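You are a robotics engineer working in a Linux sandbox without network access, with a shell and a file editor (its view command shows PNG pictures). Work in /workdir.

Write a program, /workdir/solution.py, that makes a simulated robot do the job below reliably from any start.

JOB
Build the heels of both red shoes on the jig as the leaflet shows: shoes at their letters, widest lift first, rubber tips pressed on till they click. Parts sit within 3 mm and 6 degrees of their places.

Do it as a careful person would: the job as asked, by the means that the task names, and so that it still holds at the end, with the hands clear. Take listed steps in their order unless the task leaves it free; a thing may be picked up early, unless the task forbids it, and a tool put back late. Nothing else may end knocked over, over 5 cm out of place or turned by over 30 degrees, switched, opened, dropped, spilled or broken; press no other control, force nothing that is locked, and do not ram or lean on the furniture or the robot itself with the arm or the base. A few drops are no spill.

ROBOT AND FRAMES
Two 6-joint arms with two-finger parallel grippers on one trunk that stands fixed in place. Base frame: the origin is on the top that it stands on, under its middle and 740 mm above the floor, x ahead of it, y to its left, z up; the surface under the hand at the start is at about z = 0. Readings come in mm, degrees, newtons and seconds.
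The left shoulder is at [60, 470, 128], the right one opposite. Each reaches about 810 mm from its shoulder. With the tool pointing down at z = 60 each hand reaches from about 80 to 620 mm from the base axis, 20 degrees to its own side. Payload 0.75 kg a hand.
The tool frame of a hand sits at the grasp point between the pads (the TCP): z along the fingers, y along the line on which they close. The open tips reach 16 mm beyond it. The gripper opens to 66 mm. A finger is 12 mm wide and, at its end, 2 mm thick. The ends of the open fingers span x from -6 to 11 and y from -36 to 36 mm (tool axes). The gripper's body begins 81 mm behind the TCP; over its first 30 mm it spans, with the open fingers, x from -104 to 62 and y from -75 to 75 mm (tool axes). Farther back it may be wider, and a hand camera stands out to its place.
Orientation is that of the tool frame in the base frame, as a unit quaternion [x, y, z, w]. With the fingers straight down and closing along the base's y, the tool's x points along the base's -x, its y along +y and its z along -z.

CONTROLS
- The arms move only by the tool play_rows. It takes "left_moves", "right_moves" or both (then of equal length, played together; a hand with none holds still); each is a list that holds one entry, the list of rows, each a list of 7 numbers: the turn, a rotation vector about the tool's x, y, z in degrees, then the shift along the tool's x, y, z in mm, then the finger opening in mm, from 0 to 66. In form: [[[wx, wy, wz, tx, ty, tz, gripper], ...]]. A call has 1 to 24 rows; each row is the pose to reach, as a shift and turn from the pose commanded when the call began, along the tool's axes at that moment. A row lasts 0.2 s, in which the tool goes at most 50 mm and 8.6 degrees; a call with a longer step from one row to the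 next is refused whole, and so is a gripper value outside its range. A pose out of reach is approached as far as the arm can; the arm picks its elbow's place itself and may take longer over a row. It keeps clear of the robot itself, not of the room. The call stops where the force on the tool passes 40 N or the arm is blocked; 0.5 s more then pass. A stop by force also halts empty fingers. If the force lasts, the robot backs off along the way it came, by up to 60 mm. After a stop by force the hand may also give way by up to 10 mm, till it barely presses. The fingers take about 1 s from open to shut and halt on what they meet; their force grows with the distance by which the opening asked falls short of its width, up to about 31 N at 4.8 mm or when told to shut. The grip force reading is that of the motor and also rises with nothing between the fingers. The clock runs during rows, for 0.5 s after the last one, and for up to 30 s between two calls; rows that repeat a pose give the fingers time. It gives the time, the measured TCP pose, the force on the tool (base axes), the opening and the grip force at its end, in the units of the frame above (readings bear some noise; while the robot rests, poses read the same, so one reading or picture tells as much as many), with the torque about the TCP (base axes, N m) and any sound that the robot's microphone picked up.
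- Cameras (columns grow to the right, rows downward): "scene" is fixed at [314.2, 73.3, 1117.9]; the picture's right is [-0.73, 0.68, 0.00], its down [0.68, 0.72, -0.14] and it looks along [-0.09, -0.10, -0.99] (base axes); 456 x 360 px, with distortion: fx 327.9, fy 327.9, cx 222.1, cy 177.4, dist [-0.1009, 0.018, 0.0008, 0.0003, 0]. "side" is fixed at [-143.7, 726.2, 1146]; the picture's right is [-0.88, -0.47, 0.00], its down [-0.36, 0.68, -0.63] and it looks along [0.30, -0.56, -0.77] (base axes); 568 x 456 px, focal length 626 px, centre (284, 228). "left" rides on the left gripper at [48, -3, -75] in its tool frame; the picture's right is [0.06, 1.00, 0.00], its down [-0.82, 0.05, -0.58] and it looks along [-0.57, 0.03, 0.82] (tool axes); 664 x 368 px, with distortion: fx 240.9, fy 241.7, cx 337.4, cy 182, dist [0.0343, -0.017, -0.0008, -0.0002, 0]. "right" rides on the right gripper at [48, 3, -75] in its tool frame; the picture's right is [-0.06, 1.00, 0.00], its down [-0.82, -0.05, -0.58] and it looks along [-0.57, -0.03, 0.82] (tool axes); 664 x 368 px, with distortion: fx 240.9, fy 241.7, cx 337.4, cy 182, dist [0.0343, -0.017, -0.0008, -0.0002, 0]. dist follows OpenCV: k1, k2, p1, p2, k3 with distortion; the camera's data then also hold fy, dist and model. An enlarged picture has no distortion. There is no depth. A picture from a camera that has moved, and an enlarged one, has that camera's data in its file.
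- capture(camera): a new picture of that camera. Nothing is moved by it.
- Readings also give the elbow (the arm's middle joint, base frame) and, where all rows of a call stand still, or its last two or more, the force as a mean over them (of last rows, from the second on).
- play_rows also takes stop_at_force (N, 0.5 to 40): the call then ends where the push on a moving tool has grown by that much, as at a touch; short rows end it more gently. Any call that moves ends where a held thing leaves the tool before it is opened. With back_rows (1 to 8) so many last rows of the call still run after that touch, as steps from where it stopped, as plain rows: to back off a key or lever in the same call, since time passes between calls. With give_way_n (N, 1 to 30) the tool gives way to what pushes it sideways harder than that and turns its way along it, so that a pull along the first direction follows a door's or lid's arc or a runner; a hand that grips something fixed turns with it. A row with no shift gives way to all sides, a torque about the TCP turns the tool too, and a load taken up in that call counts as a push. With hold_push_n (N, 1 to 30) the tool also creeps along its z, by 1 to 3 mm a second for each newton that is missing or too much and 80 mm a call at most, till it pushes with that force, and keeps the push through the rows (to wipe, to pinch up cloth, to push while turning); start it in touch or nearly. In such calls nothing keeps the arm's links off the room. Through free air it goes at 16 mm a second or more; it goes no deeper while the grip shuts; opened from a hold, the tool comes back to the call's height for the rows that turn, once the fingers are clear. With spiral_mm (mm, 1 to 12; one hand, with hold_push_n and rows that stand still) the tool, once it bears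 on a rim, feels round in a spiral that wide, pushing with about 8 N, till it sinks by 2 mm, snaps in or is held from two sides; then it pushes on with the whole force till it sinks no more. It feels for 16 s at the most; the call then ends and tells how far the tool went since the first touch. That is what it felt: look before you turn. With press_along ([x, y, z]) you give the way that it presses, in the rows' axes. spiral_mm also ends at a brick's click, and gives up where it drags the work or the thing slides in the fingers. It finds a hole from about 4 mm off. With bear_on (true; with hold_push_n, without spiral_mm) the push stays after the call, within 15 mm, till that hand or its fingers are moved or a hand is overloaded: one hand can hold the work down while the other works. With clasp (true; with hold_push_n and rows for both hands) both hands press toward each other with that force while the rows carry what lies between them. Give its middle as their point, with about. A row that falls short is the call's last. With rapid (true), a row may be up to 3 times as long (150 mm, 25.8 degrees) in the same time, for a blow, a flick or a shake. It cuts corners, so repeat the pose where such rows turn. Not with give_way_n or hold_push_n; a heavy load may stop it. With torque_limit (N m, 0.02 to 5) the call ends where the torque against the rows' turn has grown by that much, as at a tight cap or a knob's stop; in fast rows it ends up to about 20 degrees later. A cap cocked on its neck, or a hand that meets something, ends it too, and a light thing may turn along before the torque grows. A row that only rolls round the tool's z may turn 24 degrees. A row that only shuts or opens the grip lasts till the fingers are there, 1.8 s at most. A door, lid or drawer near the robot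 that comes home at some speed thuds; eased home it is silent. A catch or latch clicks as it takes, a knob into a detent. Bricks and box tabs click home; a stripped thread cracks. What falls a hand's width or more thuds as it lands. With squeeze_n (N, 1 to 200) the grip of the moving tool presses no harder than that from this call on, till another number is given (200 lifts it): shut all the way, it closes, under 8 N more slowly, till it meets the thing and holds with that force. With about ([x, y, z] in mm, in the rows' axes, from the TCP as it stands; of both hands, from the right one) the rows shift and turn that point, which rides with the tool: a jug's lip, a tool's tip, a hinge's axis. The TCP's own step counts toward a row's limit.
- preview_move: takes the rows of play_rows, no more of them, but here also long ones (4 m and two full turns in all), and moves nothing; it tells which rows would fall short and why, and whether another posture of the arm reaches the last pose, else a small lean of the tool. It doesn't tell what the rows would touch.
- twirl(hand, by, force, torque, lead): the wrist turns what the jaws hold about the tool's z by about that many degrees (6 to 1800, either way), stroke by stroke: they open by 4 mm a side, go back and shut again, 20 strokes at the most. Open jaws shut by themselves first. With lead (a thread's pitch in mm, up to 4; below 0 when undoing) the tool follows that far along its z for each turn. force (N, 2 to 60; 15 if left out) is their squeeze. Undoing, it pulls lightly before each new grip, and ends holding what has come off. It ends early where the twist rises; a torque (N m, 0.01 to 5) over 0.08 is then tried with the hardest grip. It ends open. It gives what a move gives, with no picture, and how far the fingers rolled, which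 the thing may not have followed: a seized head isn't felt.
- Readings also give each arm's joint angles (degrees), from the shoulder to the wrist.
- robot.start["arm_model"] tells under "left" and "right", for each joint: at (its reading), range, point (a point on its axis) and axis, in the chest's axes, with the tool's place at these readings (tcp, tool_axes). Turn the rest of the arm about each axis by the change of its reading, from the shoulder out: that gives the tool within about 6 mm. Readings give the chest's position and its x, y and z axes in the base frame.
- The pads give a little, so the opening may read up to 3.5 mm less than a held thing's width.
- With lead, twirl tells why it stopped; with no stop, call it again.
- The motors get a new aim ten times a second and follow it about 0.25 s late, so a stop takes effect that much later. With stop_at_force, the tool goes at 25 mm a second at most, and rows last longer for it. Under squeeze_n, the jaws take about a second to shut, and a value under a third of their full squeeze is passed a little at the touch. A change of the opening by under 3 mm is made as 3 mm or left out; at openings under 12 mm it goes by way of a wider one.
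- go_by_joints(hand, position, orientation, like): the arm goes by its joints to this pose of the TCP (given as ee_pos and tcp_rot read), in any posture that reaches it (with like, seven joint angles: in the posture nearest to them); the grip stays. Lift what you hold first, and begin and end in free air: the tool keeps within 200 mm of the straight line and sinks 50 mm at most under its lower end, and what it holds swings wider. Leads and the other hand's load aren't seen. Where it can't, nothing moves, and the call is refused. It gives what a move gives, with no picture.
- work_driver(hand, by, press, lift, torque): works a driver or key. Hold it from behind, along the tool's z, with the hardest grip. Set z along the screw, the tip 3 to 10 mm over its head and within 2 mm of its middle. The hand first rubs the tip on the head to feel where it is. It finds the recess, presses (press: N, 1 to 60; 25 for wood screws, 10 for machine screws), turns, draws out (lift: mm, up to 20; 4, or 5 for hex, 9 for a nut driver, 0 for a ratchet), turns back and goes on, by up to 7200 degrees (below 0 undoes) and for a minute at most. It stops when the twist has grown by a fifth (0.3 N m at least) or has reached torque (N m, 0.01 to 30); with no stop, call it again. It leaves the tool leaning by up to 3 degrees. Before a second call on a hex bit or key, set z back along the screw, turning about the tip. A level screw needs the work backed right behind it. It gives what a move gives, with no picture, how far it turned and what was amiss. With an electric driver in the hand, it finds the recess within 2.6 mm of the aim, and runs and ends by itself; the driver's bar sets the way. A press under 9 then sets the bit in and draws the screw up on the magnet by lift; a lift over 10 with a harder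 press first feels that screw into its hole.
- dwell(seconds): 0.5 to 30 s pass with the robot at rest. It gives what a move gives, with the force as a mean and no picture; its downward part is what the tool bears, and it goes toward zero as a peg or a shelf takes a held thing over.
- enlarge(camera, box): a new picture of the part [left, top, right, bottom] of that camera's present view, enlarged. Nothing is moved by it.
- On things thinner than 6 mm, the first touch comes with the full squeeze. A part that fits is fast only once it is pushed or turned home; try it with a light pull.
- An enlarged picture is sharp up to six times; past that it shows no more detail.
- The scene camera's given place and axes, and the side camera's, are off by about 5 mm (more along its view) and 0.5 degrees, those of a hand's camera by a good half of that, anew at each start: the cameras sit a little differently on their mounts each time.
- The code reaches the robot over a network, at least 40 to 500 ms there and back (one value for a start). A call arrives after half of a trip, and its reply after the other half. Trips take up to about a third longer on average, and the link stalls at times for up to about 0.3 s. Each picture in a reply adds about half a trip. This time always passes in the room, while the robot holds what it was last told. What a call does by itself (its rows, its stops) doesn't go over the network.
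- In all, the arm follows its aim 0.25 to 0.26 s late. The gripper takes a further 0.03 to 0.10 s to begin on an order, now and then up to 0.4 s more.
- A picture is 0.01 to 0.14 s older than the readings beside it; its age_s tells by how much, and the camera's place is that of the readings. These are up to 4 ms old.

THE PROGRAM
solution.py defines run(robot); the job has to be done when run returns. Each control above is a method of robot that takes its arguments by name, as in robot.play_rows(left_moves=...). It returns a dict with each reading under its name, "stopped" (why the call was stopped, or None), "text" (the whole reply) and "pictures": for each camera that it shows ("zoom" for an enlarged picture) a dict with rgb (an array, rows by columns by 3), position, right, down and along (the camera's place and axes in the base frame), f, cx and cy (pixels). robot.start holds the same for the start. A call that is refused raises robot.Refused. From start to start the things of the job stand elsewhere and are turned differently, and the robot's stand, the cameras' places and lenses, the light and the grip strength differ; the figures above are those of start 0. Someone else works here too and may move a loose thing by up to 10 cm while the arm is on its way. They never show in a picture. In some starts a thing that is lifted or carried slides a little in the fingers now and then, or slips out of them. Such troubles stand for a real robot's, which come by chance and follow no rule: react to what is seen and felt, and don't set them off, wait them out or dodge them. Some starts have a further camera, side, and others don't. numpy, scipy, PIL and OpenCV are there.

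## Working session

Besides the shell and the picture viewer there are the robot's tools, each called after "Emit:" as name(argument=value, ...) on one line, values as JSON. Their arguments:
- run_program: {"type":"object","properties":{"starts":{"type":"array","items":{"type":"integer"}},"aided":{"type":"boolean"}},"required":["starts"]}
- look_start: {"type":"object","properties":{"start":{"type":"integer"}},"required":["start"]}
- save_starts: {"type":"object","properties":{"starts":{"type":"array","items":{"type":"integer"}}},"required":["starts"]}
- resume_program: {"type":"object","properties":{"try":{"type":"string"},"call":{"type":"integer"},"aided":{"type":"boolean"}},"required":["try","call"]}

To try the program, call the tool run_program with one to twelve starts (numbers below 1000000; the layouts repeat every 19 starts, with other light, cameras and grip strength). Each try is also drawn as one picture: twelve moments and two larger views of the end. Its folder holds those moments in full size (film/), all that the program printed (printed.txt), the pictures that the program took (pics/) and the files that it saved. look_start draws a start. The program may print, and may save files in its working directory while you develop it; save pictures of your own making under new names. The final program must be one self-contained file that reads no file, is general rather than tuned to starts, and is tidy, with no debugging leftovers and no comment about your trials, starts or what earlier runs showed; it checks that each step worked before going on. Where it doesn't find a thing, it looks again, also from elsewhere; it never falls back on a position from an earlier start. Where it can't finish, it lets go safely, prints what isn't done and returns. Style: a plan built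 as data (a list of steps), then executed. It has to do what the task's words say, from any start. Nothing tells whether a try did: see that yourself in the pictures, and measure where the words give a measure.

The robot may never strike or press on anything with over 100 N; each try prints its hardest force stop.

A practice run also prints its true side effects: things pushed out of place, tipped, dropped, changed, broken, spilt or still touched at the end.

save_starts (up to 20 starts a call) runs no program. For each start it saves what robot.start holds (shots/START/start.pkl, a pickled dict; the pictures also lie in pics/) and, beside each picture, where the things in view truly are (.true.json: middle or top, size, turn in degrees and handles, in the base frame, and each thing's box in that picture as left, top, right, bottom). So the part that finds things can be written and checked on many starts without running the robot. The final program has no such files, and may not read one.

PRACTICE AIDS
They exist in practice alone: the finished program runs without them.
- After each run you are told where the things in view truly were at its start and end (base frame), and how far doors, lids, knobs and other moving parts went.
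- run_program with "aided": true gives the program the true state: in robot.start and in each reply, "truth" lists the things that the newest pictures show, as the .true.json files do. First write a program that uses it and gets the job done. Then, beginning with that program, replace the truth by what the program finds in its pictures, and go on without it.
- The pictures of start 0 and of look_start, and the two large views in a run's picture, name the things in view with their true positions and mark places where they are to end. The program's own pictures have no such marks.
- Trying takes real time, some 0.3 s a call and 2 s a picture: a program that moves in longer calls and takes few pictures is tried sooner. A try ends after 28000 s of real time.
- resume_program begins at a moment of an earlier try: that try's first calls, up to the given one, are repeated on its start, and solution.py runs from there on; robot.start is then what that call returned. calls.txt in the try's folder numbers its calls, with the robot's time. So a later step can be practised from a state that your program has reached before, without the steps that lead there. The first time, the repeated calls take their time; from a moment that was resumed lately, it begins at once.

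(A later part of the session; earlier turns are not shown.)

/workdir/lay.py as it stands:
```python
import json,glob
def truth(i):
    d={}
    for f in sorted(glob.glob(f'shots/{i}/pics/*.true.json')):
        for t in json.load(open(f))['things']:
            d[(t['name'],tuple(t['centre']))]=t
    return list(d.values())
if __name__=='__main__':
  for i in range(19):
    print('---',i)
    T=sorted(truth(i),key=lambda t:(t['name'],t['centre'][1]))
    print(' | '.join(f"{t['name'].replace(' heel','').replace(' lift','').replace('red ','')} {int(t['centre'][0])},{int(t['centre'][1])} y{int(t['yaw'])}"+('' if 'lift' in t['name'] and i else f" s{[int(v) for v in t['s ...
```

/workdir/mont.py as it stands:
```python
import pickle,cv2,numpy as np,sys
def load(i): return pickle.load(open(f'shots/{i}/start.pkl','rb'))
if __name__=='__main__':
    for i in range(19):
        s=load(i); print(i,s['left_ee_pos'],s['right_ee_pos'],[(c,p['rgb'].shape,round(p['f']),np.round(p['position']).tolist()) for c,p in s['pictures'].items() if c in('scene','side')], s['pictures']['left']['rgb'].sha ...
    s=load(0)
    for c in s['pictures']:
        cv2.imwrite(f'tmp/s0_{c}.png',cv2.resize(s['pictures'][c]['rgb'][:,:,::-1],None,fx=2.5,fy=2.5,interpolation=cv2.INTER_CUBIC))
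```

View /workdir/tmp/m_scene0.png

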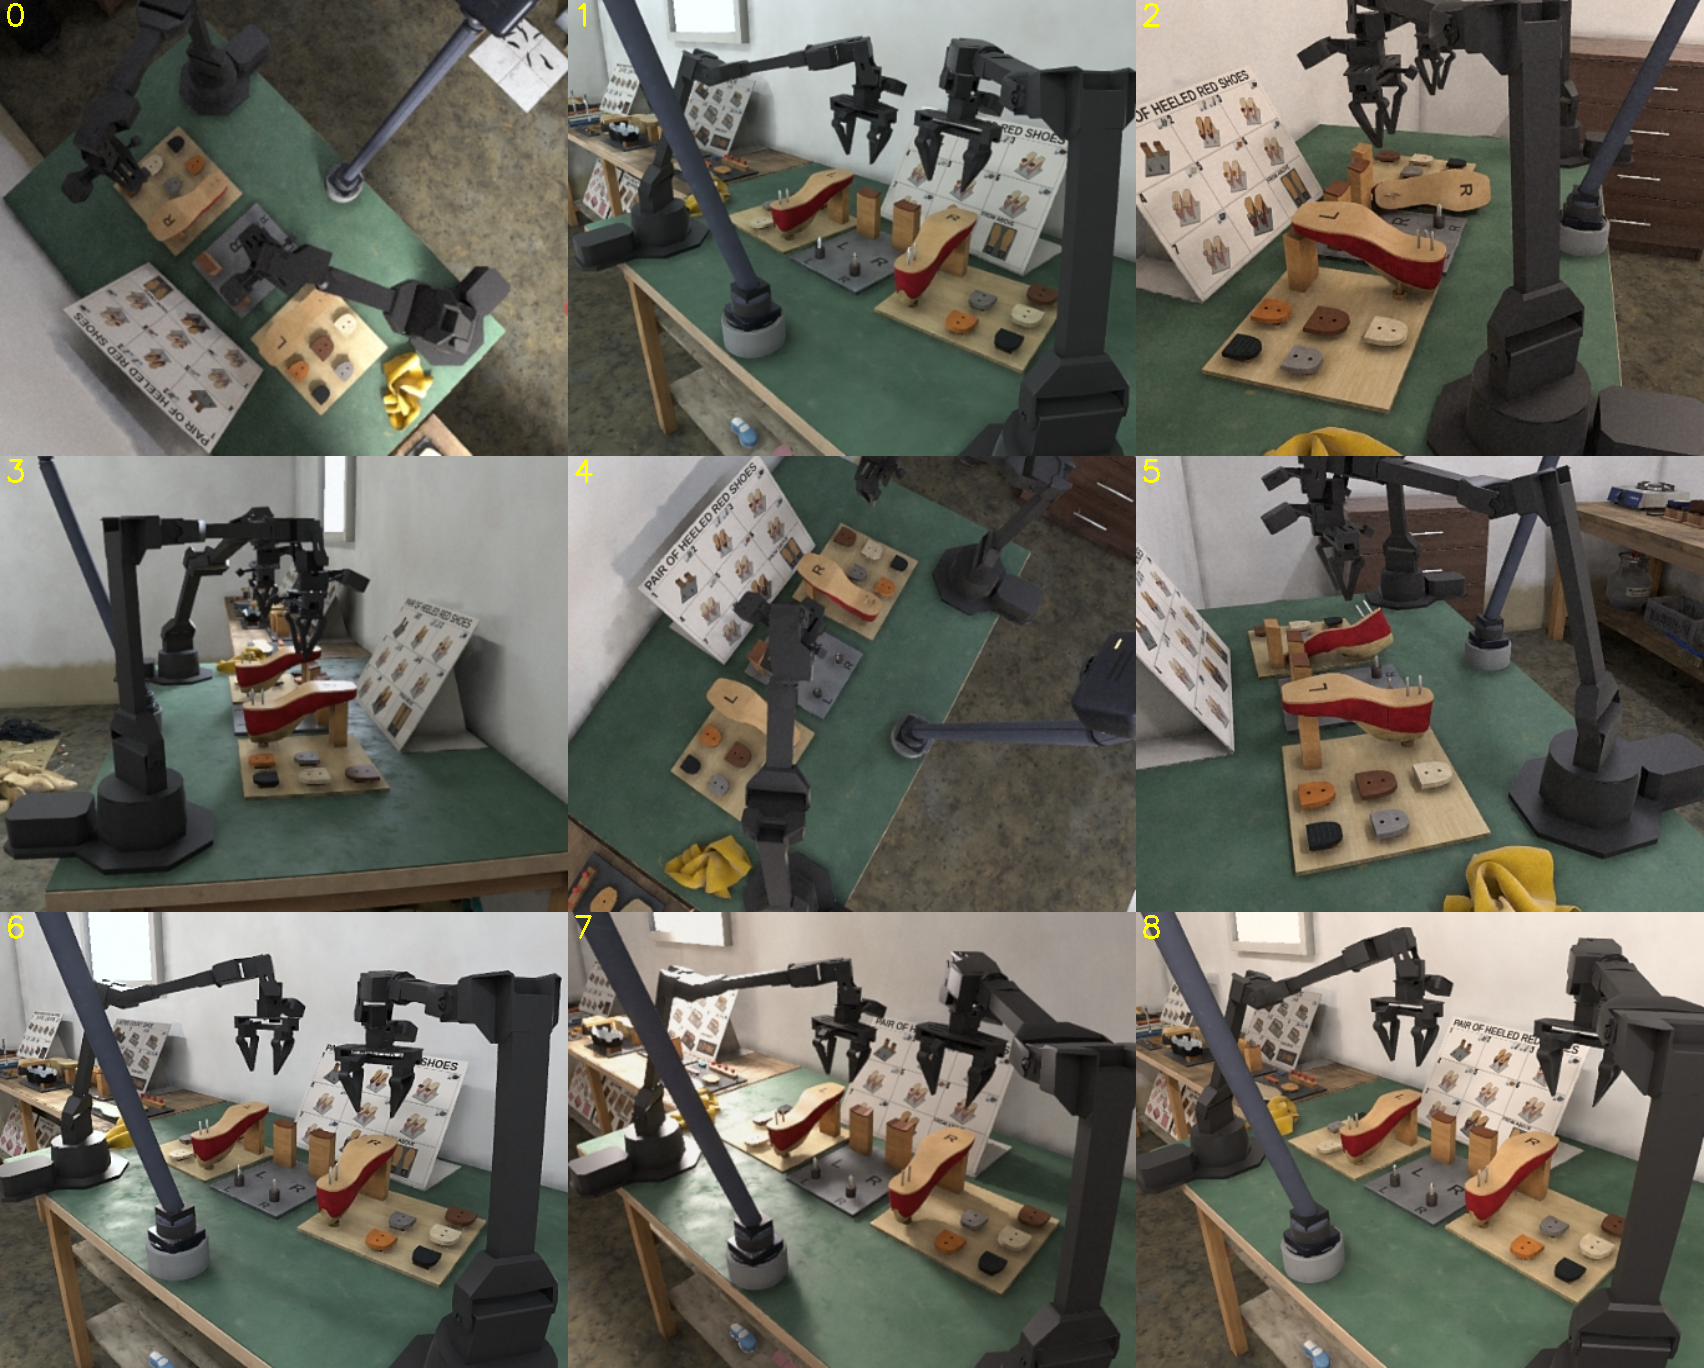

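View /workdir/tmp/m_side1.png

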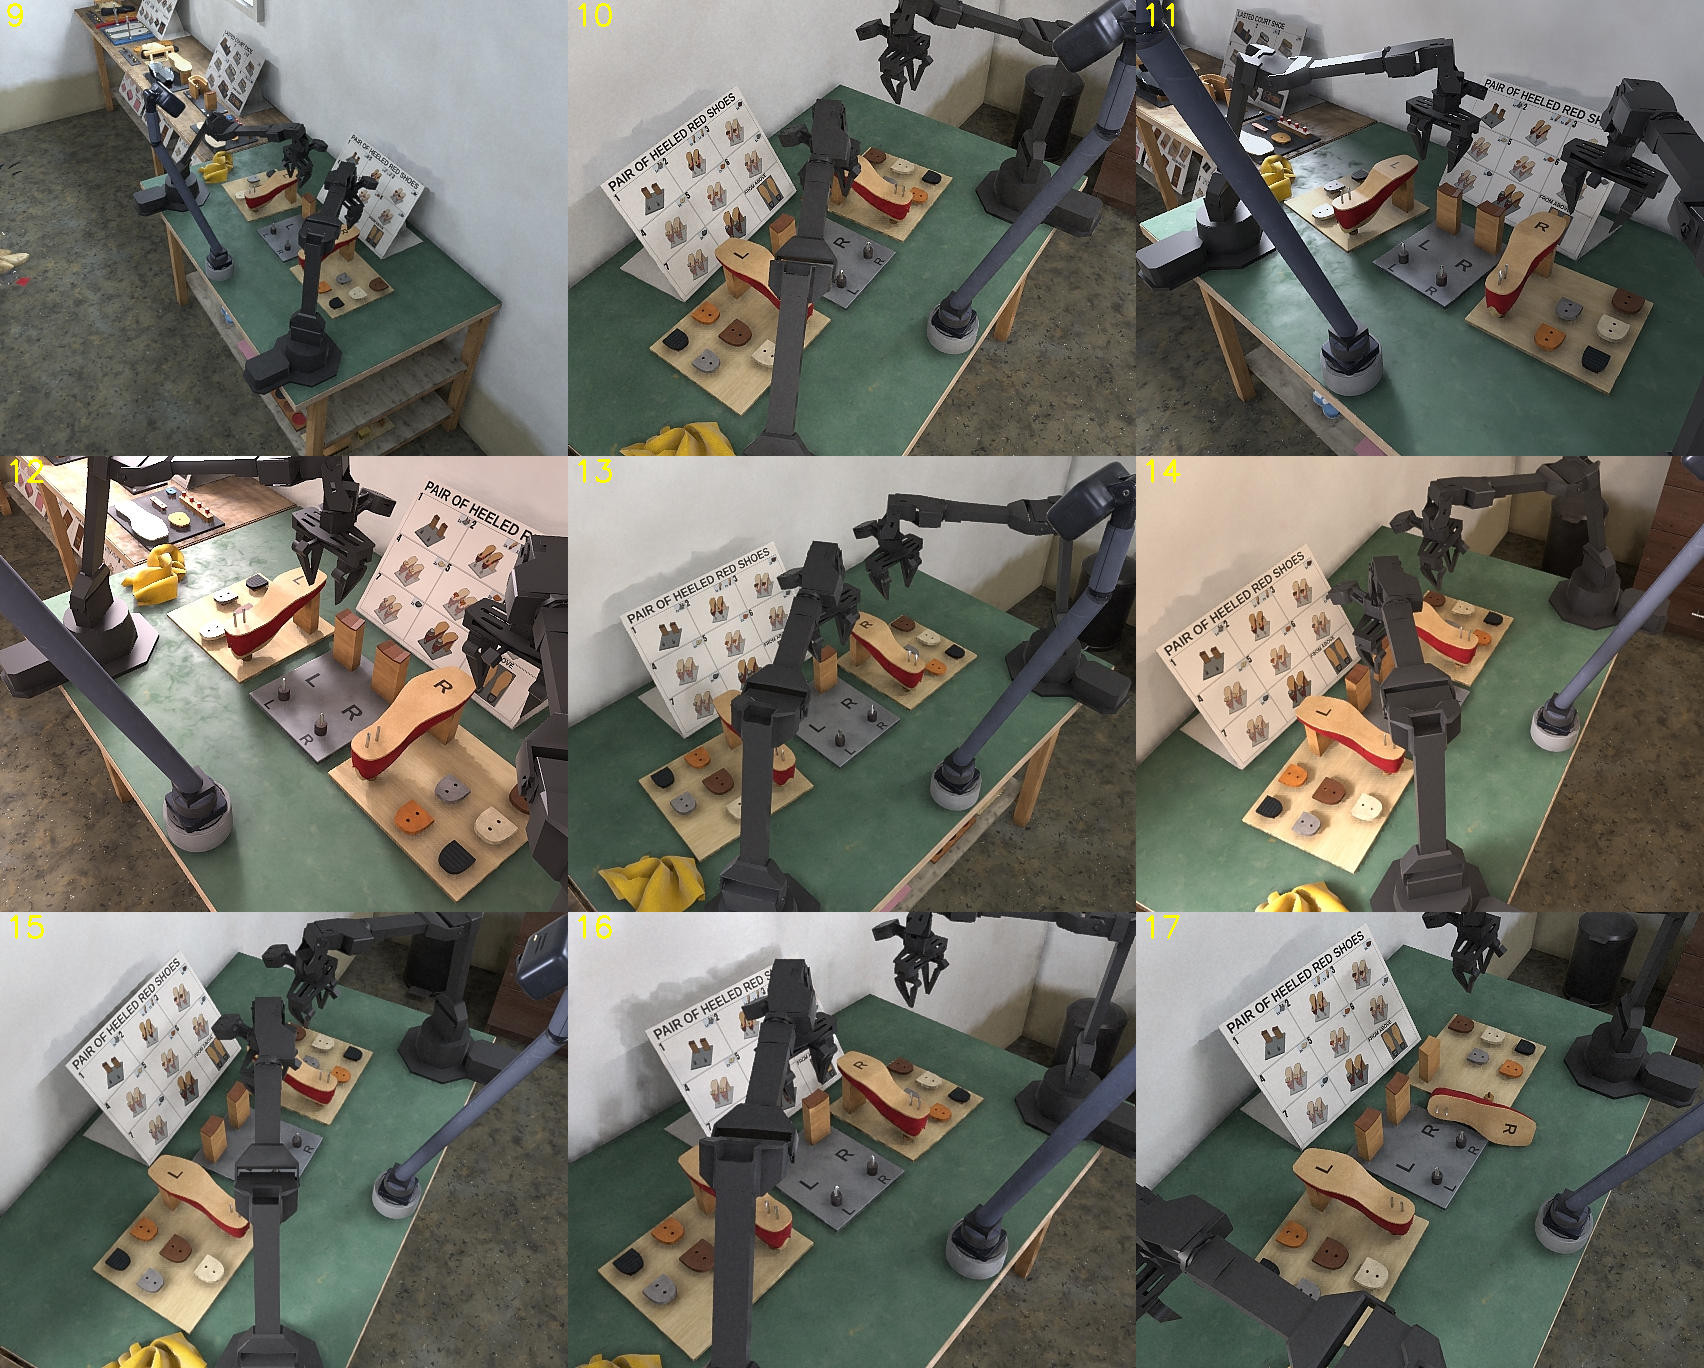

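```bash
cd /workdir; python3 - <<'E'
from lay import *
import collections
for i in (2,5,17,18):
    print(i)
    for t in truth(i):
        if 'lift' not in t['name'] or i>=17: print('  ',{k:v for k,v in t.items() if k!='box'})
c=collections.Counter()
for i in range(19):
    for t in truth(i): c[(t['name'],tuple(t.get('size',())),tuple(t.get('foot_top_z',())),t.get('tilt'))]+=1
for k,v in sorted(c.items(),key=str): print(k,v)
E
```

```text
2
   {'name': 'heeling jig', 'centre': [330.0, 75.0, 59.0], 'size': [200.0, 240.0, 118.0], 'yaw': -90.0, 'tilt': 0, 'foot_top_z': [0.0, 118.0]}
   {'name': 'left red shoe', 'centre': [314.0, 243.0, 67.0], 'size': [226.0, 80.0, 114.0], 'yaw': -1.0, 'tilt': 6, 'foot_top_z': [3.0, 131.0]}
   {'name': 'right red shoe', 'centre': [303.0, -77.0, 33.0], 'size': [226.0, 80.0, 114.0], 'yaw': -147.0, 'tilt': 68, 'foot_top_z': [-31.0, 96.0]}
   {'name': 'rubber heel tip', 'centre': [423.0, 439.0, 20.0], 'size': [43.0, 40.0, 8.0], 'yaw': 0.0, 'tilt': 0, 'foot_top_z': [16.0, 24.0]}
   {'name': 'rubber heel tip', 'centre': [279.0, -282.0, 20.0], 'size': [43.0, 40.0, 8.0], 'yaw': -2.0, 'tilt': 0, 'foot_top_z': [16.0, 24.0]}
   {'name': 'right heel parts board', 'centre': [368.0, -191.0, 51.0], 'size': [270.0, 250.0, 102.0], 'yaw': -92.0, 'tilt': 0, 'foot_top_z': [0.0, 102.0]}
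   {'name': 'left heel parts board', 'centre': [340.0, 345.0, 51.0], 'size': [270.0, 250.0, 102.0], 'yaw': -90.0, 'tilt': 0, 'foot_top_z': [0.0, 102.0]}
   {'name': 'leaflet', 'centre': [636.0, 131.0, 133.0], 'size': [420.0, 193.0, 265.0], 'yaw': -93.0, 'tilt': 0, 'foot_top_z': [0.0, 265.0]}
5
   {'name': 'heeling jig', 'centre': [330.0, 75.0, 59.0], 'size': [200.0, 240.0, 118.0], 'yaw': -90.0, 'tilt': 0, 'foot_top_z': [0.0, 118.0]}
   {'name': 'left red shoe', 'centre': [339.0, 266.0, 73.0], 'size': [226.0, 80.0, 114.0], 'yaw': -1.0, 'tilt': 0, 'foot_top_z': [16.0, 130.0]}
   {'name': 'right red shoe', 'centre': [305.0, -87.0, 36.0], 'size': [226.0, 80.0, 114.0], 'yaw': 10.0, 'tilt': 35, 'foot_top_z': [-76.0, 148.0]}
   {'name': 'rubber heel tip', 'centre': [427.0, 446.0, 20.0], 'size': [43.0, 40.0, 8.0], 'yaw': -1.0, 'tilt': 0, 'foot_top_z': [16.0, 24.0]}
   {'name': 'rubber heel tip', 'centre': [291.0, -288.0, 20.0], 'size': [43.0, 40.0, 8.0], 'yaw': 3.0, 'tilt': 0, 'foot_top_z': [16.0, 24.0]}
   {'name': 'right heel parts board', 'centre': [372.0, -190.0, 51.0], 'size': [270.0, 250.0, 102.0], 'yaw': -87.0, 'tilt': 0, 'foot_top_z': [0.0, 102.0]}
   {'name': 'left heel parts board', 'centre': [341.0, 354.0, 51.0], 'size': [270.0, 250.0, 102.0], 'yaw': -91.0, 'tilt': 0, 'foot_top_z': [0.0, 102.0]}
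   {'name': 'leaflet', 'centre': [639.0, -2.0, 133.0], 'size': [420.0, 193.0, 265.0], 'yaw': -89.0, 'tilt': 0, 'foot_top_z': [0.0, 265.0]}
17
   {'name': 'heeling jig', 'centre': [330.0, -25.0, 59.0], 'size': [200.0, 240.0, 118.0], 'yaw': -90.0, 'tilt': 0, 'foot_top_z': [0.0, 118.0]}
   {'name': 'left red shoe', 'centre': [346.0, 168.0, 73.0], 'size': [226.0, 80.0, 114.0], 'yaw': 3.0, 'tilt': 0, 'foot_top_z': [16.0, 130.0]}
   {'name': 'brown heel lift', 'centre': [339.0, 267.0, 20.0], 'size': [56.0, 55.0, 7.0], 'yaw': 3.0, 'tilt': 0, 'foot_top_z': [16.0, 23.0]}
   {'name': 'cream heel lift', 'centre': [254.0, 262.0, 20.0], 'size': [53.0, 51.0, 7.0], 'yaw': 3.0, 'tilt': 0, 'foot_top_z': [16.0, 23.0]}
   {'name': 'orange heel lift', 'centre': [424.0, 271.0, 20.0], 'size': [50.0, 47.0, 7.0], 'yaw': 3.0, 'tilt': 0, 'foot_top_z': [16.0, 23.0]}
   {'name': 'grey heel lift', 'centre': [335.0, 348.0, 20.0], 'size': [46.0, 44.0, 7.0], 'yaw': 3.0, 'tilt': 0, 'foot_top_z': [16.0, 23.0]}
   {'name': 'right red shoe', 'centre': [257.0, -166.0, 29.0], 'size': [226.0, 80.0, 114.0], 'yaw': -158.0, 'tilt': 66, 'foot_top_z': [-47.0, 105.0]}
   {'name': 'brown heel lift', 'centre': [421.0, -403.0, 20.0], 'size': [56.0, 55.0, 7.0], 'yaw': 1.0, 'tilt': 0, 'foot_top_z': [16.0, 23.0]}
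   {'name': 'cream heel lift', 'centre': [336.0, -404.0, 20.0], 'size': [53.0, 51.0, 7.0], 'yaw': 1.0, 'tilt': 0, 'foot_top_z': [16.0, 23.0]}
   {'name': 'orange heel lift', 'centre': [250.0, -323.0, 20.0], 'size': [50.0, 47.0, 7.0], 'yaw': 1.0, 'tilt': 0, 'foot_top_z': [16.0, 23.0]}
   {'name': 'grey heel lift', 'centre': [335.0, -322.0, 20.0], 'size': [46.0, 44.0, 7.0], 'yaw': 1.0, 'tilt': 0, 'foot_top_z': [16.0, 23.0]}
   {'name': 'rubber heel tip', 'centre': [420.0, 353.0, 20.0], 'size': [43.0, 40.0, 8.0], 'yaw': 3.0, 'tilt': 0, 'foot_top_z': [16.0, 24.0]}
   {'name': 'rubber heel tip', 'centre': [252.0, -405.0, 20.0], 'size': [43.0, 40.0, 8.0], 'yaw': 1.0, 'tilt': 0, 'foot_top_z': [16.0, 24.0]}
   {'name': 'right heel parts board', 'centre': [337.0, -310.0, 51.0], 'size': [270.0, 250.0, 102.0], 'yaw': -89.0, 'tilt': 0, 'foot_top_z': [0.0, 102.0]}
   {'name': 'duster', 'centre': [264.0, 505.0, 19.0], 'corners': [[177.0, 536.0, 11.0], [175.0, 451.0, 20.0], [312.0, 476.0, 18.0], [344.0, 556.0, 26.0]], 'top_z': 59.0, 'own_corners': [[333.0, 550.0, 1.0], [312.0, 476.0, 18.0], [174.0, 454.0, 1.0], [177.0, 536.0, 11.0]], 'lies_open': 0.24}
   {'name': 'cork filler', 'centre': [425.0, 699.0, 20.0], 'size': [70.0, 50.0, 4.0], 'yaw': -90.0, 'tilt': 0, 'foot_top_z': [18.0, 22.0]}
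18
   {'name': 'heeling jig', 'centre': [330.0, 75.0, 59.0], 'size': [200.0, 240.0, 118.0], 'yaw': -90.0, 'tilt': 0, 'foot_top_z': [0.0, 118.0]}
   {'name': 'left red shoe', 'centre': [326.0, 258.0, 73.0], 'size': [226.0, 80.0, 114.0], 'yaw': -9.0, 'tilt': 0, 'foot_top_z': [16.0, 130.0]}
   {'name': 'brown heel lift', 'centre': [340.0, 357.0, 20.0], 'size': [56.0, 55.0, 7.0], 'yaw': -9.0, 'tilt': 0, 'foot_top_z': [16.0, 23.0]}
   {'name': 'cream heel lift', 'centre': [256.0, 369.0, 20.0], 'size': [53.0, 51.0, 7.0], 'yaw': -9.0, 'tilt': 0, 'foot_top_z': [16.0, 23.0]}
   {'name': 'orange heel lift', 'centre': [424.0, 344.0, 20.0], 'size': [50.0, 47.0, 7.0], 'yaw': -9.0, 'tilt': 0, 'foot_top_z': [16.0, 23.0]}
   {'name': 'grey heel lift', 'centre': [353.0, 438.0, 20.0], 'size': [46.0, 44.0, 7.0], 'yaw': -9.0, 'tilt': 0, 'foot_top_z': [16.0, 23.0]}
   {'name': 'right red shoe', 'centre': [325.0, -110.0, 73.0], 'size': [226.0, 80.0, 114.0], 'yaw': 7.0, 'tilt': 0, 'foot_top_z': [16.0, 130.0]}
   {'name': 'brown heel lift', 'centre': [428.0, -281.0, 20.0], 'size': [56.0, 55.0, 7.0], 'yaw': 7.0, 'tilt': 0, 'foot_top_z': [16.0, 23.0]}
   {'name': 'cream heel lift', 'centre': [344.0, -291.0, 20.0], 'size': [53.0, 51.0, 7.0], 'yaw': 7.0, 'tilt': 0, 'foot_top_z': [16.0, 23.0]}
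   {'name': 'orange heel lift', 'centre': [250.0, -219.0, 20.0], 'size': [50.0, 47.0, 7.0], 'yaw': 7.0, 'tilt': 0, 'foot_top_z': [16.0, 23.0]}
   {'name': 'grey heel lift', 'centre': [335.0, -209.0, 20.0], 'size': [46.0, 44.0, 7.0], 'yaw': 7.0, 'tilt': 0, 'foot_top_z': [16.0, 23.0]}
   {'name': 'rubber heel tip', 'centre': [437.0, 425.0, 20.0], 'size': [43.0, 40.0, 8.0], 'yaw': -9.0, 'tilt': 0, 'foot_top_z': [16.0, 24.0]}
   {'name': 'rubber heel tip', 'centre': [260.0, -300.0, 20.0], 'size': [43.0, 40.0, 8.0], 'yaw': 7.0, 'tilt': 0, 'foot_top_z': [16.0, 24.0]}
   {'name': 'right heel parts board', 'centre': [335.0, -197.0, 51.0], 'size': [270.0, 250.0, 102.0], 'yaw': -83.0, 'tilt': 0, 'foot_top_z': [0.0, 102.0]}
   {'name': 'leaflet', 'centre': [602.0, 53.0, 133.0], 'size': [420.0, 193.0, 265.0], 'yaw': -91.0, 'tilt': 0, 'foot_top_z': [0.0, 265.0]}
   {'name': 'left heel parts board', 'centre': [340.0, 344.0, 51.0], 'size': [270.0, 250.0, 102.0], 'yaw': -99.0, 'tilt': 0, 'foot_top_z': [0.0, 102.0]}
('brown heel lift', (56.0, 55.0, 7.0), (16.0, 23.0), 0) 38
('cork filler', (70.0, 50.0, 4.0), (18.0, 22.0), 0) 1
('cream heel lift', (53.0, 51.0, 7.0), (16.0, 23.0), 0) 38
('duster', (), (), None) 1
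('grey heel lift', (46.0, 44.0, 7.0), (16.0, 23.0), 0) 38
('heeling jig', (200.0, 240.0, 118.0), (0.0, 118.0), 0) 19
('leaflet', (420.0, 193.0, 265.0), (0.0, 265.0), 0) 18
('left heel parts board', (270.0, 250.0, 102.0), (0.0, 102.0), 0) 18
('left red shoe', (226.0, 80.0, 114.0), (16.0, 130.0), 0) 18
('left red shoe', (226.0, 80.0, 114.0), (3.0, 131.0), 6) 1
('orange heel lift', (50.0, 47.0, 7.0), (16.0, 23.0), 0) 38
('right heel parts board', (270.0, 250.0, 102.0), (0.0, 102.0), 0) 19
('right red shoe', (226.0, 80.0, 114.0), (-31.0, 96.0), 68) 1
('right red shoe', (226.0, 80.0, 114.0), (-47.0, 105.0), 66) 1
('right red shoe', (226.0, 80.0, 114.0), (-76.0, 148.0), 35) 1
('right red shoe', (226.0, 80.0, 114.0), (16.0, 130.0), 0) 16
('rubber heel tip', (43.0, 40.0, 8.0), (16.0, 24.0), 0) 38
```

Emit:
look_start(start=2)

```text
clock: 0.0
left_ee_pos: [316.0, 157.8, 230.4]
left_tcp_rot: [0.003, 1.0, 0.007, -0.007]
left_contact_force: [0.3, 0.4, -0.2]
left_torque: [0.05, -0.01, -0.03]
left_width: 66.0
left_grip_force: 0.0
left_joint angles: [50.6, 9.5, 0.0, 77.4, 0.1, 94.2, 50.3]
left_elbow: [128.8, 386.0, 414.1]
right_ee_pos: [313.9, -161.3, 230.4]
right_tcp_rot: [-0.004, 1.0, -0.008, -0.006]
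right_contact_force: [0.3, 0.1, 0.3]
right_torque: [0.0, -0.03, -0.04]
right_width: 66.0
right_grip_force: 0.0
right_joint angles: [50.5, 8.6, 0.0, 78.7, 0.1, 93.9, 50.1]
right_elbow: [126.0, -390.1, 415.7]
chest position: [0.1, -0.1, 128.0]
chest axes: [[1.0, 0.0004, 0.0], [-0.0004, 1.0, 0.0], [0.0, 0.0, 1.0]]
pictures: runs/002_start2/pics/000_scene.png, runs/002_start2/pics/000_right.png, runs/002_start2/pics/000_left.png, runs/002_start2/pics/000_side.png
```

```bash
cd /workdir; python3 - <<'E'
from mont import *
rows=[]
for i in (2,5,17):
    s=load(i)
    rows.append(np.hstack([cv2.resize(s['pictures'][c]['rgb'][:,:,::-1].copy(),(w,456)) for c,w in (('side',568),('right',822))]))
cv2.imwrite('tmp/m_fallen.png',np.vstack(rows))
E
```

```text
(no output)
```

View /workdir/tmp/m_fallen.png

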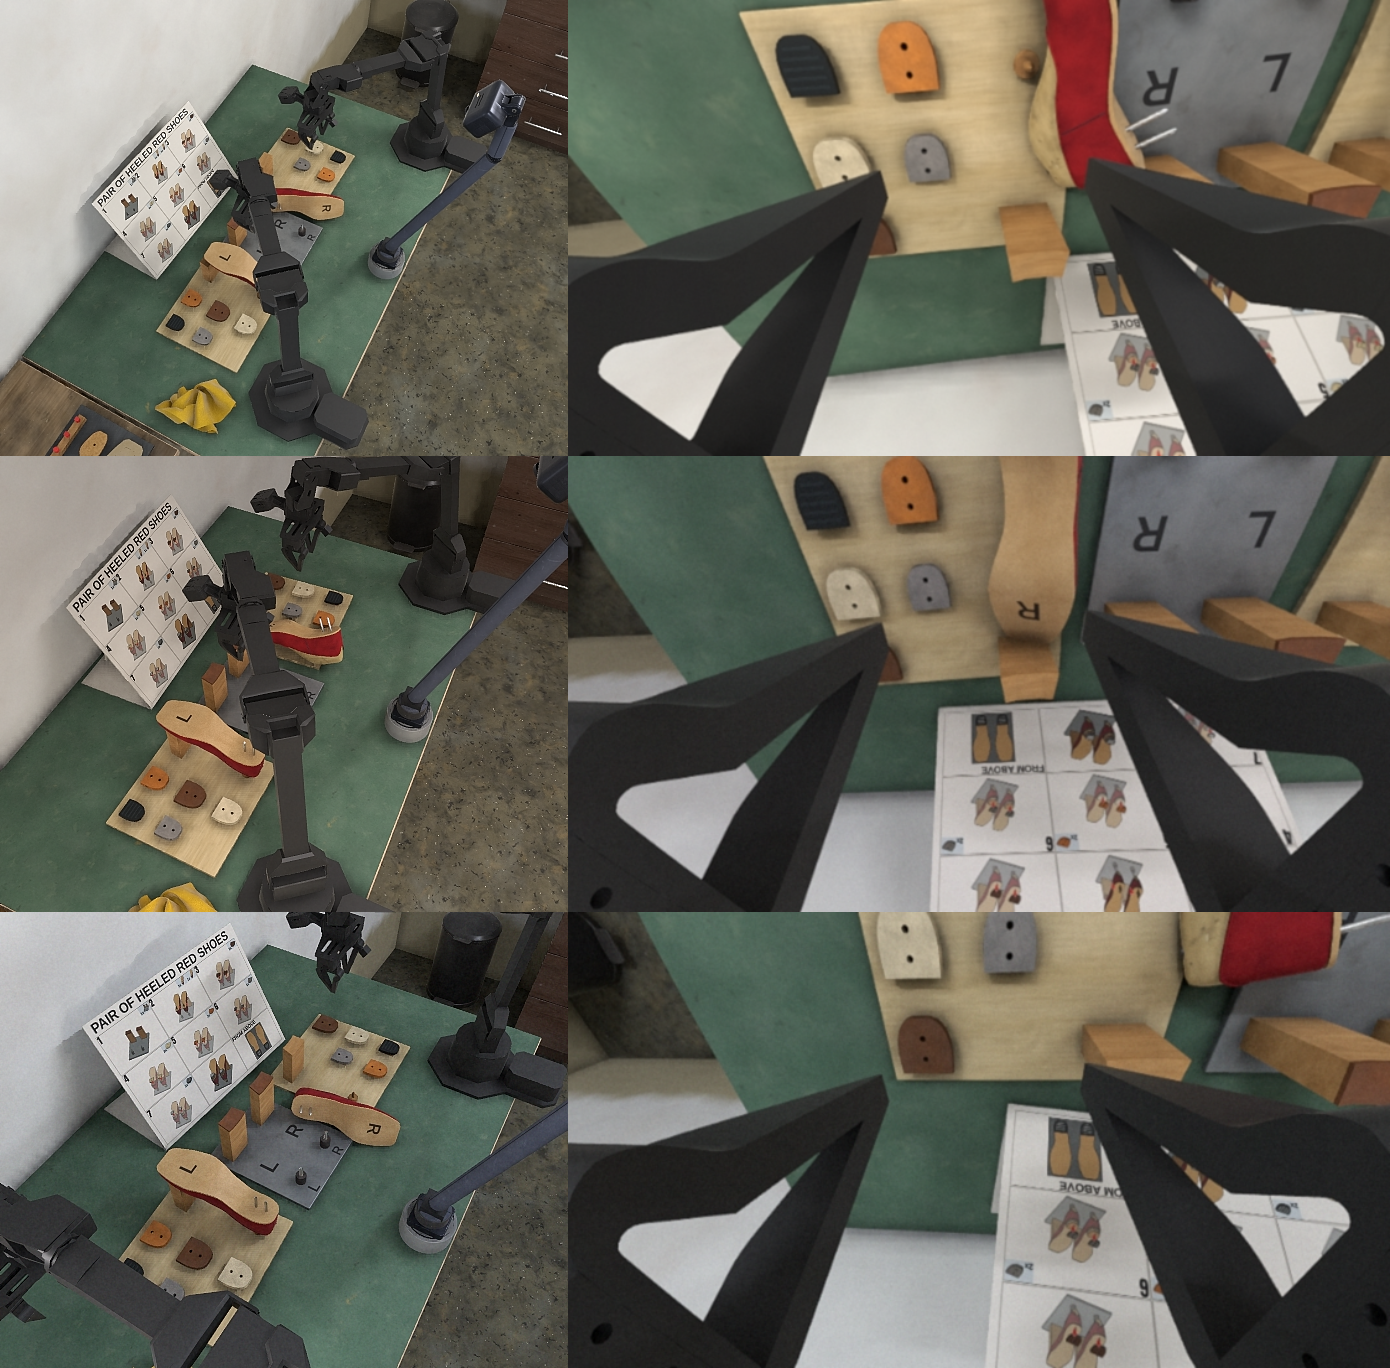

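```bash
cd /workdir; cat > solution.py <<'E'
import numpy as np, cv2, pickle, time
from scipy.spatial.transform import Rotation as Rot
def run(robot):
    s=robot.start
    print(s.keys()); print(s.get('truth'))
    r=robot.enlarge(camera='side',box=[40,65,230,300]); print(r['text']); print({k:(v.shape if k=='rgb' else v) for k,v in r['pictures']['zoom'].items()})
    r=robot.enlarge(camera='left',box=[420,0,664,140]); print({k:(v.shape if k=='rgb' else v) for k,v in r['pictures']['zoom'].items()})
    r=robot.enlarge(camera='left',box=[200,10,380,110]); print({k:(v.shape if k=='rgb' else v) for k,v in r['pictures']['zoom'].items()})
    r=robot.enlarge(camera='left',box=[160,220,470,368]); print({k:(v.shape if k=='rgb' else v) for k,v in r['pictures']['zoom'].items()})
    r=robot.enlarge(camera='right',box=[240,0,400,140]); print({k:(v.shape if k=='rgb' else v) for k,v in r['pictures']['zoom'].items()})
    t=time.time()
    r=robot.play_rows(left_moves=[[[0,0,0,0,0,-20,66],[0,0,0,0,0,-40,66]]]); print(r['text']); print(r.keys(), r['pictures'].keys(), time.time()-t)
    t=time.time()
    r=robot.dwell(seconds=0.5); print(r['text']); print(r.keys(), r.get('pictures'), time.time()-t)
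    t=time.time()
    r=robot.capture(camera='left'); print(r['text']); print(r.keys(), time.time()-t)
    r=robot.preview_move(left_moves=[[[0,0,0,0,300,0,66]]]); print(r['text']); print(r.keys())
    print(dir(robot))
E
```

```text
(no output)
```

Emit:
run_program(starts=[0], aided=true)

```text
start 0: the program ran to its end; ended at 3 s after 9 calls; force stops 0; side effects: none; picture: runs/003_start0/film.png
truly, at the start (base frame, mm): heeling jig middle [330.0, -25.0, 59.0], turned -90.0 degrees; left red shoe middle [342.0, 175.0, 73.0], turned 0.0 degrees; brown heel lift middle [339.0, 275.0, 20.0], turned 1.0 degrees; cream heel lift middle [254.0, 274.0, 20.0], turned 1.0 degrees; orange heel lift middle [424.0, 275.0, 20.0], turned 1.0 degrees; grey heel lift middle [339.0, 357.0, 20.0], turned 1.0 degrees; right red shoe middle [346.0, -217.0, 73.0], turned 1.0 degrees; brown heel lift middle [432.0, -397.0, 20.0], turned 1.0 degrees; cream heel lift middle [347.0, -398.0, 20.0], turned 1.0 degrees; orange heel lift middle [261.0, -317.0, 20.0], turned 1.0 degrees; grey heel lift middle [346.0, -316.0, 20.0], turned 1.0 degrees; rubber heel tip middle [424.0, 357.0, 20.0], turned 1.0 degrees; rubber heel tip middle [262.0, -399.0, 20.0], turned 1.0 degrees; right heel parts board middle [347.0, -304.0, 51.0], turned -89.0 degrees; left heel parts board middle [341.0, 263.0, 51.0], turned -89.0 degrees; leaflet middle [611.0, 11.0, 133.0], turned -85.0 degrees
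truly, at the end (base frame, mm): heeling jig middle [330.0, -25.0, 59.0], turned -90.0 degrees; left red shoe middle [342.0, 175.0, 73.0], turned 0.0 degrees; brown heel lift middle [339.0, 275.0, 20.0], turned 1.0 degrees; cream heel lift middle [254.0, 274.0, 20.0], turned 1.0 degrees; orange heel lift middle [424.0, 275.0, 20.0], turned 1.0 degrees; grey heel lift middle [339.0, 357.0, 20.0], turned 1.0 degrees; right red shoe middle [346.0, -217.0, 73.0], turned 1.0 degrees; brown heel lift middle [432.0, -397.0, 20.0], turned 1.0 degrees; cream heel lift middle [347.0, -398.0, 20.0], turned 1.0 degrees; orange heel lift middle [261.0, -317.0, 20.0], turned 1.0 degrees; grey heel lift middle [346.0, -316.0, 20.0], turned 1.0 degrees; rubber heel tip middle [424.0, 357.0, 20.0], turned 1.0 degrees; rubber heel tip middle [262.0, -399.0, 20.0], turned 1.0 degrees; right heel parts board middle [347.0, -304.0, 51.0], turned -89.0 degrees; left heel parts board middle [341.0, 263.0, 51.0], turned -89.0 degrees; leaflet middle [611.0, 11.0, 133.0], turned -85.0 degrees
4, 24.7]
right_elbow: [114.0, -444.8, 428.2]
left joints allow a turn about the tool's z of: [230.0, -110.0]
chest position: [-0.0, 0.0, 128.0]
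chest axes: [[1.0, 0.0, 0.0], [0.0, 1.0, 0.0], [0.0, 0.0, 1.0]]
dict_keys(['stopped', 'text', 'clock', 'left_ee_pos', 'left_tcp_rot', 'left_contact_force', 'left_torque', 'left_width', 'left_grip_force', 'left_joint angles', 'left_elbow', 'right_ee_pos', 'right_tcp_rot', 'right_contact_force', 'right_torque', 'right_width', 'right_grip_force', 'right_joint angles', 'right_elbow', "left joints allow a turn about the tool's z of", 'chest position', 'chest axes', 'truth', 'pictures']) dict_keys([]) 0.7695286273956299
clock: 2.9
left_ee_pos: [286.2, 27.3, 269.8]
left_tcp_rot: [0.006, 1.0, 0.007, -0.003]
left_contact_force: [-1.6, 2.8, 0.1]
left_mean force: [-1.14, 2.62, -0.36]
left_torque: [-0.05, -0.05, -0.09]
left_width: 66.0
left_grip_force: 0.1
left_joint angles: [63.0, 42.8, 0.0, 14.5, 0.0, 123.6, 62.2]
left_elbow: [172.9, 249.0, 307.1]
right_ee_pos: [381.6, -321.1, 260.4]
right_tcp_rot: [-0.002, 1.0, -0.005, -0.009]
right_contact_force: [-0.1, 0.0, 0.5]
right_mean force: [-0.52, -0.24, -0.39]
right_torque: [0.08, -0.02, 0.01]
right_width: 66.0
right_grip_force: 0.1
right_joint angles: [24.9, 0.1, 0.0, 83.7, -0.1, 97.4, 24.7]
right_elbow: [114.0, -444.8, 428.2]
chest position: [-0.0, 0.0, 128.0]
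chest axes: [[1.0, 0.0, 0.0], [0.0, 1.0, 0.0], [0.0, 0.0, 1.0]]
dict_keys(['stopped', 'text', 'clock', 'left_ee_pos', 'left_tcp_rot', 'left_contact_force', 'left_mean force', 'left_torque', 'left_width', 'left_grip_force', 'left_joint angles', 'left_elbow', 'right_ee_pos', 'right_tcp_rot', 'right_contact_force', 'right_mean force', 'right_torque', 'right_width', 'right_grip_force', 'right_joint angles', 'right_elbow', 'chest position', 'chest axes', 'truth', 'pictures']) {} 0.5967411994934082
taken
dict_keys(['stopped', 'text', 'taken', 'truth', 'pictures']) 0.9467010498046875
every row is in reach
dict_keys(['stopped', 'text', 'every row is in reach', 'truth', 'pictures'])
['Refused', '__class__', '__delattr__', '__dict__', '__dir__', '__doc__', '__eq__', '__firstlineno__', '__format__', '__ge__', '__getattr__', '__getattribute__', '__getstate__', '__gt__', '__hash__', '__init__', '__init_subclass__', '__le__', '__lt__', '__module__', '__ne__', '__new__', '__reduce__', '__reduce_ex__', '__repr__', '__setattr__', '__sizeof__', '__static_attributes__', '__str__', '__subclasshook__', '__weakref__', '_answer', '_n', 'start']
```

```bash
cd /workdir; ls -R runs/003_start0; cat runs/003_start0/calls.txt; cut -c1-600 runs/003_start0/printed.txt | head -70
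```

```text
runs/003_start0:
calls.txt
film
film.png
pics
printed.txt
solution.py

runs/003_start0/film:
00_0s.png
01_0s.png
02_0s.png
03_0s.png
04_0s.png
05_0s.png
06_3s.png
07_3s.png
08_3s.png
09_3s.png
10_3s.png
11_3s.png

runs/003_start0/pics:
000_left.json
000_left.png
000_right.json
000_right.png
000_scene.json
000_scene.png
000_side.json
000_side.png
001_zoom.json
001_zoom.png
002_zoom.json
002_zoom.png
003_zoom.json
003_zoom.png
004_zoom.json
004_zoom.png
005_zoom.json
005_zoom.png
008_left.json
008_left.png
1 0.1 s enlarge
2 0.3 s enlarge
3 0.4 s enlarge
4 0.6 s enlarge
5 0.7 s enlarge
6 1.8 s play_rows
7 2.9 s dwell
8 3.0 s capture
9 3.2 s preview_move
dict_keys(['stopped', 'text', 'clock', 'left_ee_pos', 'left_tcp_rot', 'left_contact_force', 'left_torque', 'left_width', 'left_grip_force', 'left_joint angles', 'left_elbow', 'right_ee_pos', 'right_tcp_rot', 'right_contact_force', 'right_torque', 'right_width', 'right_grip_force', 'right_joint angles', 'right_elbow', 'chest position', 'chest axes', 'truth', 'pictures', 'arm_model'])
[{'name': 'heeling jig', 'centre': [330.0, -25.0, 59.0], 'size': [200.0, 240.0, 118.0], 'yaw': -90.0, 'tilt': 0, 'foot_top_z': [0.0, 118.0]}, {'name': 'left red shoe', 'centre': [342.0, 175.0, 73.0], 'size': [226.0, 80.0, 114.0], 'yaw': 0.0, 'tilt': 0, 'foot_top_z': [16.0, 130.0]}, {'name': 'brown heel lift', 'centre': [339.0, 275.0, 20.0], 'size': [56.0, 55.0, 7.0], 'yaw': 1.0, 'tilt': 0, 'foot_top_z': [16.0, 23.0]}, {'name': 'cream heel lift', 'centre': [254.0, 274.0, 20.0], 'size': [53.0, 51.0, 7.0], 'yaw': 1.0, 'tilt': 0, 'foot_top_z': [16.0, 23.0]}, {'name': 'orange heel lift', 'centre': 
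1.94 times; it has an f, cx and cy of its own
{'position': array([-143.7,  726.2, 1146. ]), 'right': array([-0.884 , -0.4675,  0.    ]), 'down': array([-0.3618,  0.6842, -0.6333]), 'along': array([ 0.296 , -0.5598, -0.7739]), 'f': 1215.5, 'cx': 551.1, 'cy': 316.3, 'age_s': 0.082, 'rgb': (456, 568, 3)}
{'position': array([239.8,  23.1, 303.3]), 'right': array([-0.0501,  0.9985,  0.0232]), 'down': array([0.8225, 0.028 , 0.5681]), 'along': array([ 0.5666,  0.0475, -0.8226]), 'f': 621.5, 'cx': -203.0, 'cy': 476.2, 'age_s': 0.081, 'rgb': (370, 664, 3)}
{'position': array([239.8,  23.1, 303.3]), 'right': array([-0.0501,  0.9985,  0.0232]), 'down': array([0.8225, 0.028 , 0.5681]), 'along': array([ 0.5666,  0.0475, -0.8226]), 'f': 897.5, 'cx': 505.9, 'cy': 631.6, 'age_s': 0.107, 'rgb': (370, 664, 3)}
{'position': array([239.8,  23.1, 303.3]), 'right': array([-0.0501,  0.9985,  0.0231]), 'down': array([0.8225, 0.028 , 0.5681]), 'along': array([ 0.5666,  0.0474, -0.8226]), 'f': 522.1, 'cx': 379.1, 'cy': -52.1, 'age_s': 0.11, 'rgb': (370, 664, 3)}
{'position': array([ 334.6, -317.9,  336.9]), 'right': array([ 0.0569,  0.9983, -0.0094]), 'down': array([ 0.8255, -0.0418,  0.5628]), 'along': array([ 0.5615, -0.0398, -0.8266]), 'f': 651.2, 'cx': 378.3, 'cy': 482.6, 'age_s': 0.091, 'rgb': (370, 664, 3)}
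clock: 1.8
left_ee_pos: [286.1, 27.5, 270.6]
left_tcp_rot: [0.006, 1.0, 0.006, -0.003]
left_contact_force: [-2.6, 5.0, -0.8]
left_torque: [-0.01, -0.05, -0.05]
left_width: 66.0
left_grip_force: 0.0
left_joint angles: [63.0, 42.6, 0.0, 14.7, 0.0, 123.4, 62.2]
left_elbow: [172.0, 250.0, 308.3]
right_ee_pos: [381.6, -321.1, 260.4]
right_tcp_rot: [-0.002, 1.0, -0.005, -0.009]
right_contact_force: [-0.6, -0.6, -0.9]
right_torque: [0.05, -0.01, -0.04]
right_width: 66.0
right_grip_force: 0.1
right_joint angles: [24.9, 0.1, 0.0, 83.7, -0.1, 97.4, 24.7]
right_elbow: [114.0, -444.8, 428.2]
left joints allow a turn about the tool's z of: [230.0, -110.0]
chest position: [-0.0, 0.0, 128.0]
chest axes: [[1.0, 0.0, 0.0], [0.0, 1.0, 0.0], [0.0, 0.0, 1.0]]
dict_keys(['stopped', 'text', 'clock', 'left_ee_pos', 'left_tcp_rot', 'left_contact_force', 'left_torque', 'left_width', 'left_grip_force', 'left_joint angles', 'left_elbow', 'right_ee_pos', 'right_tcp_rot', 'right_contact_force', 'right_torque', 'right_width', 'right_grip_force', 'right_joint angles', 'right_elbow', "left joints allow a turn about the tool's z of", 'chest position', 'chest axes', 'truth', 'pictures']) dict_keys([]) 0.7695286273956299
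clock: 2.9
left_ee_pos: [286.2, 27.3, 269.8]
left_tcp_rot: [0.006, 1.0, 0.007, -0.003]
left_contact_force: [-1.6, 2.8, 0.1]
left_mean force: [-1.14, 2.62, -0.36]
left_torque: [-0.05, -0.05, -0.09]
left_width: 66.0
left_grip_force: 0.1
left_joint angles: [63.0, 42.8, 0.0, 14.5, 0.0, 123.6, 62.2]
left_elbow: [172.9, 249.0, 307.1]
right_ee_pos: [381.6, -321.1, 260.4]
right_tcp_rot: [-0.002, 1.0, -0.005, -0.009]
right_contact_force: [-0.1, 0.0, 0.5]
right_mean force: [-0.52, -0.24, -0.39]
right_torque: [0.08, -0.02, 0.01]
right_width: 66.0
right_grip_force: 0.1
right_joint angles: [24.9, 0.1, 0.0, 83.7, -0.1, 97.4, 24.7]
right_elbow: [114.0, -444.8, 428.2]
chest position: [-0.0, 0.0, 128.0]
chest axes: [[1.0, 0.0, 0.0], [0.0, 1.0, 0.0], [0.0, 0.0, 1.0]]
dict_keys(['stopped', 'text', 'clock', 'left_ee_pos', 'left_tcp_rot', 'left_contact_force', 'left_mean force', 'left_torque', 'left_width', 'left_grip_force', 'left_joint angles', 'left_elbow', 'right_ee_pos', 'right_tcp_rot', 'right_contact_force', 'right_mean force', 'right_torque', 'right_width', 'right_grip_force', 'right_joint angles', 'right_elbow', 'chest position', 'chest axes', 'truth', 'pictures']) {} 0.5967411994934082
taken
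dict_keys(['stopped', 'text', 'taken', 'truth', 'pictures']) 0.9467010498046875
every row is in reach
dict_keys(['stopped', 'text', 'every row is in reach', 'truth', 'pictures'])
['Refused', '__class__', '__delattr__', '__dict__', '__dir__', '__doc__', '__eq__', '__firstlineno__', '__format__', '__ge__', '__getattr__', '__getattribute__', '__getstate__', '__gt__', '__hash__', '__init__', '__init_subclass__', '__le__', '__lt__', '__module__', '__ne__', '__new__', '__reduce__', '__reduce_ex__', '__repr__', '__setattr__', '__sizeof__', '__static_attributes__', '__str__', '__subclasshook__', '__weakref__', '_answer', '_n', 'start']
```

```bash
cd /workdir/runs/003_start0/pics; python3 -c "
import cv2,numpy as np
a=[cv2.imread(f'00{i}_zoom.png') for i in range(1,6)]
a0=cv2.resize(a[0],(1328,1066),interpolation=cv2.INTER_CUBIC)
cv2.imwrite('/workdir/tmp/a.png',a0)
cv2.imwrite('/workdir/tmp/b.png',np.vstack([np.hstack(a[1:3]),np.hstack(a[3:5])]))
"
```

```text
(no output)
```

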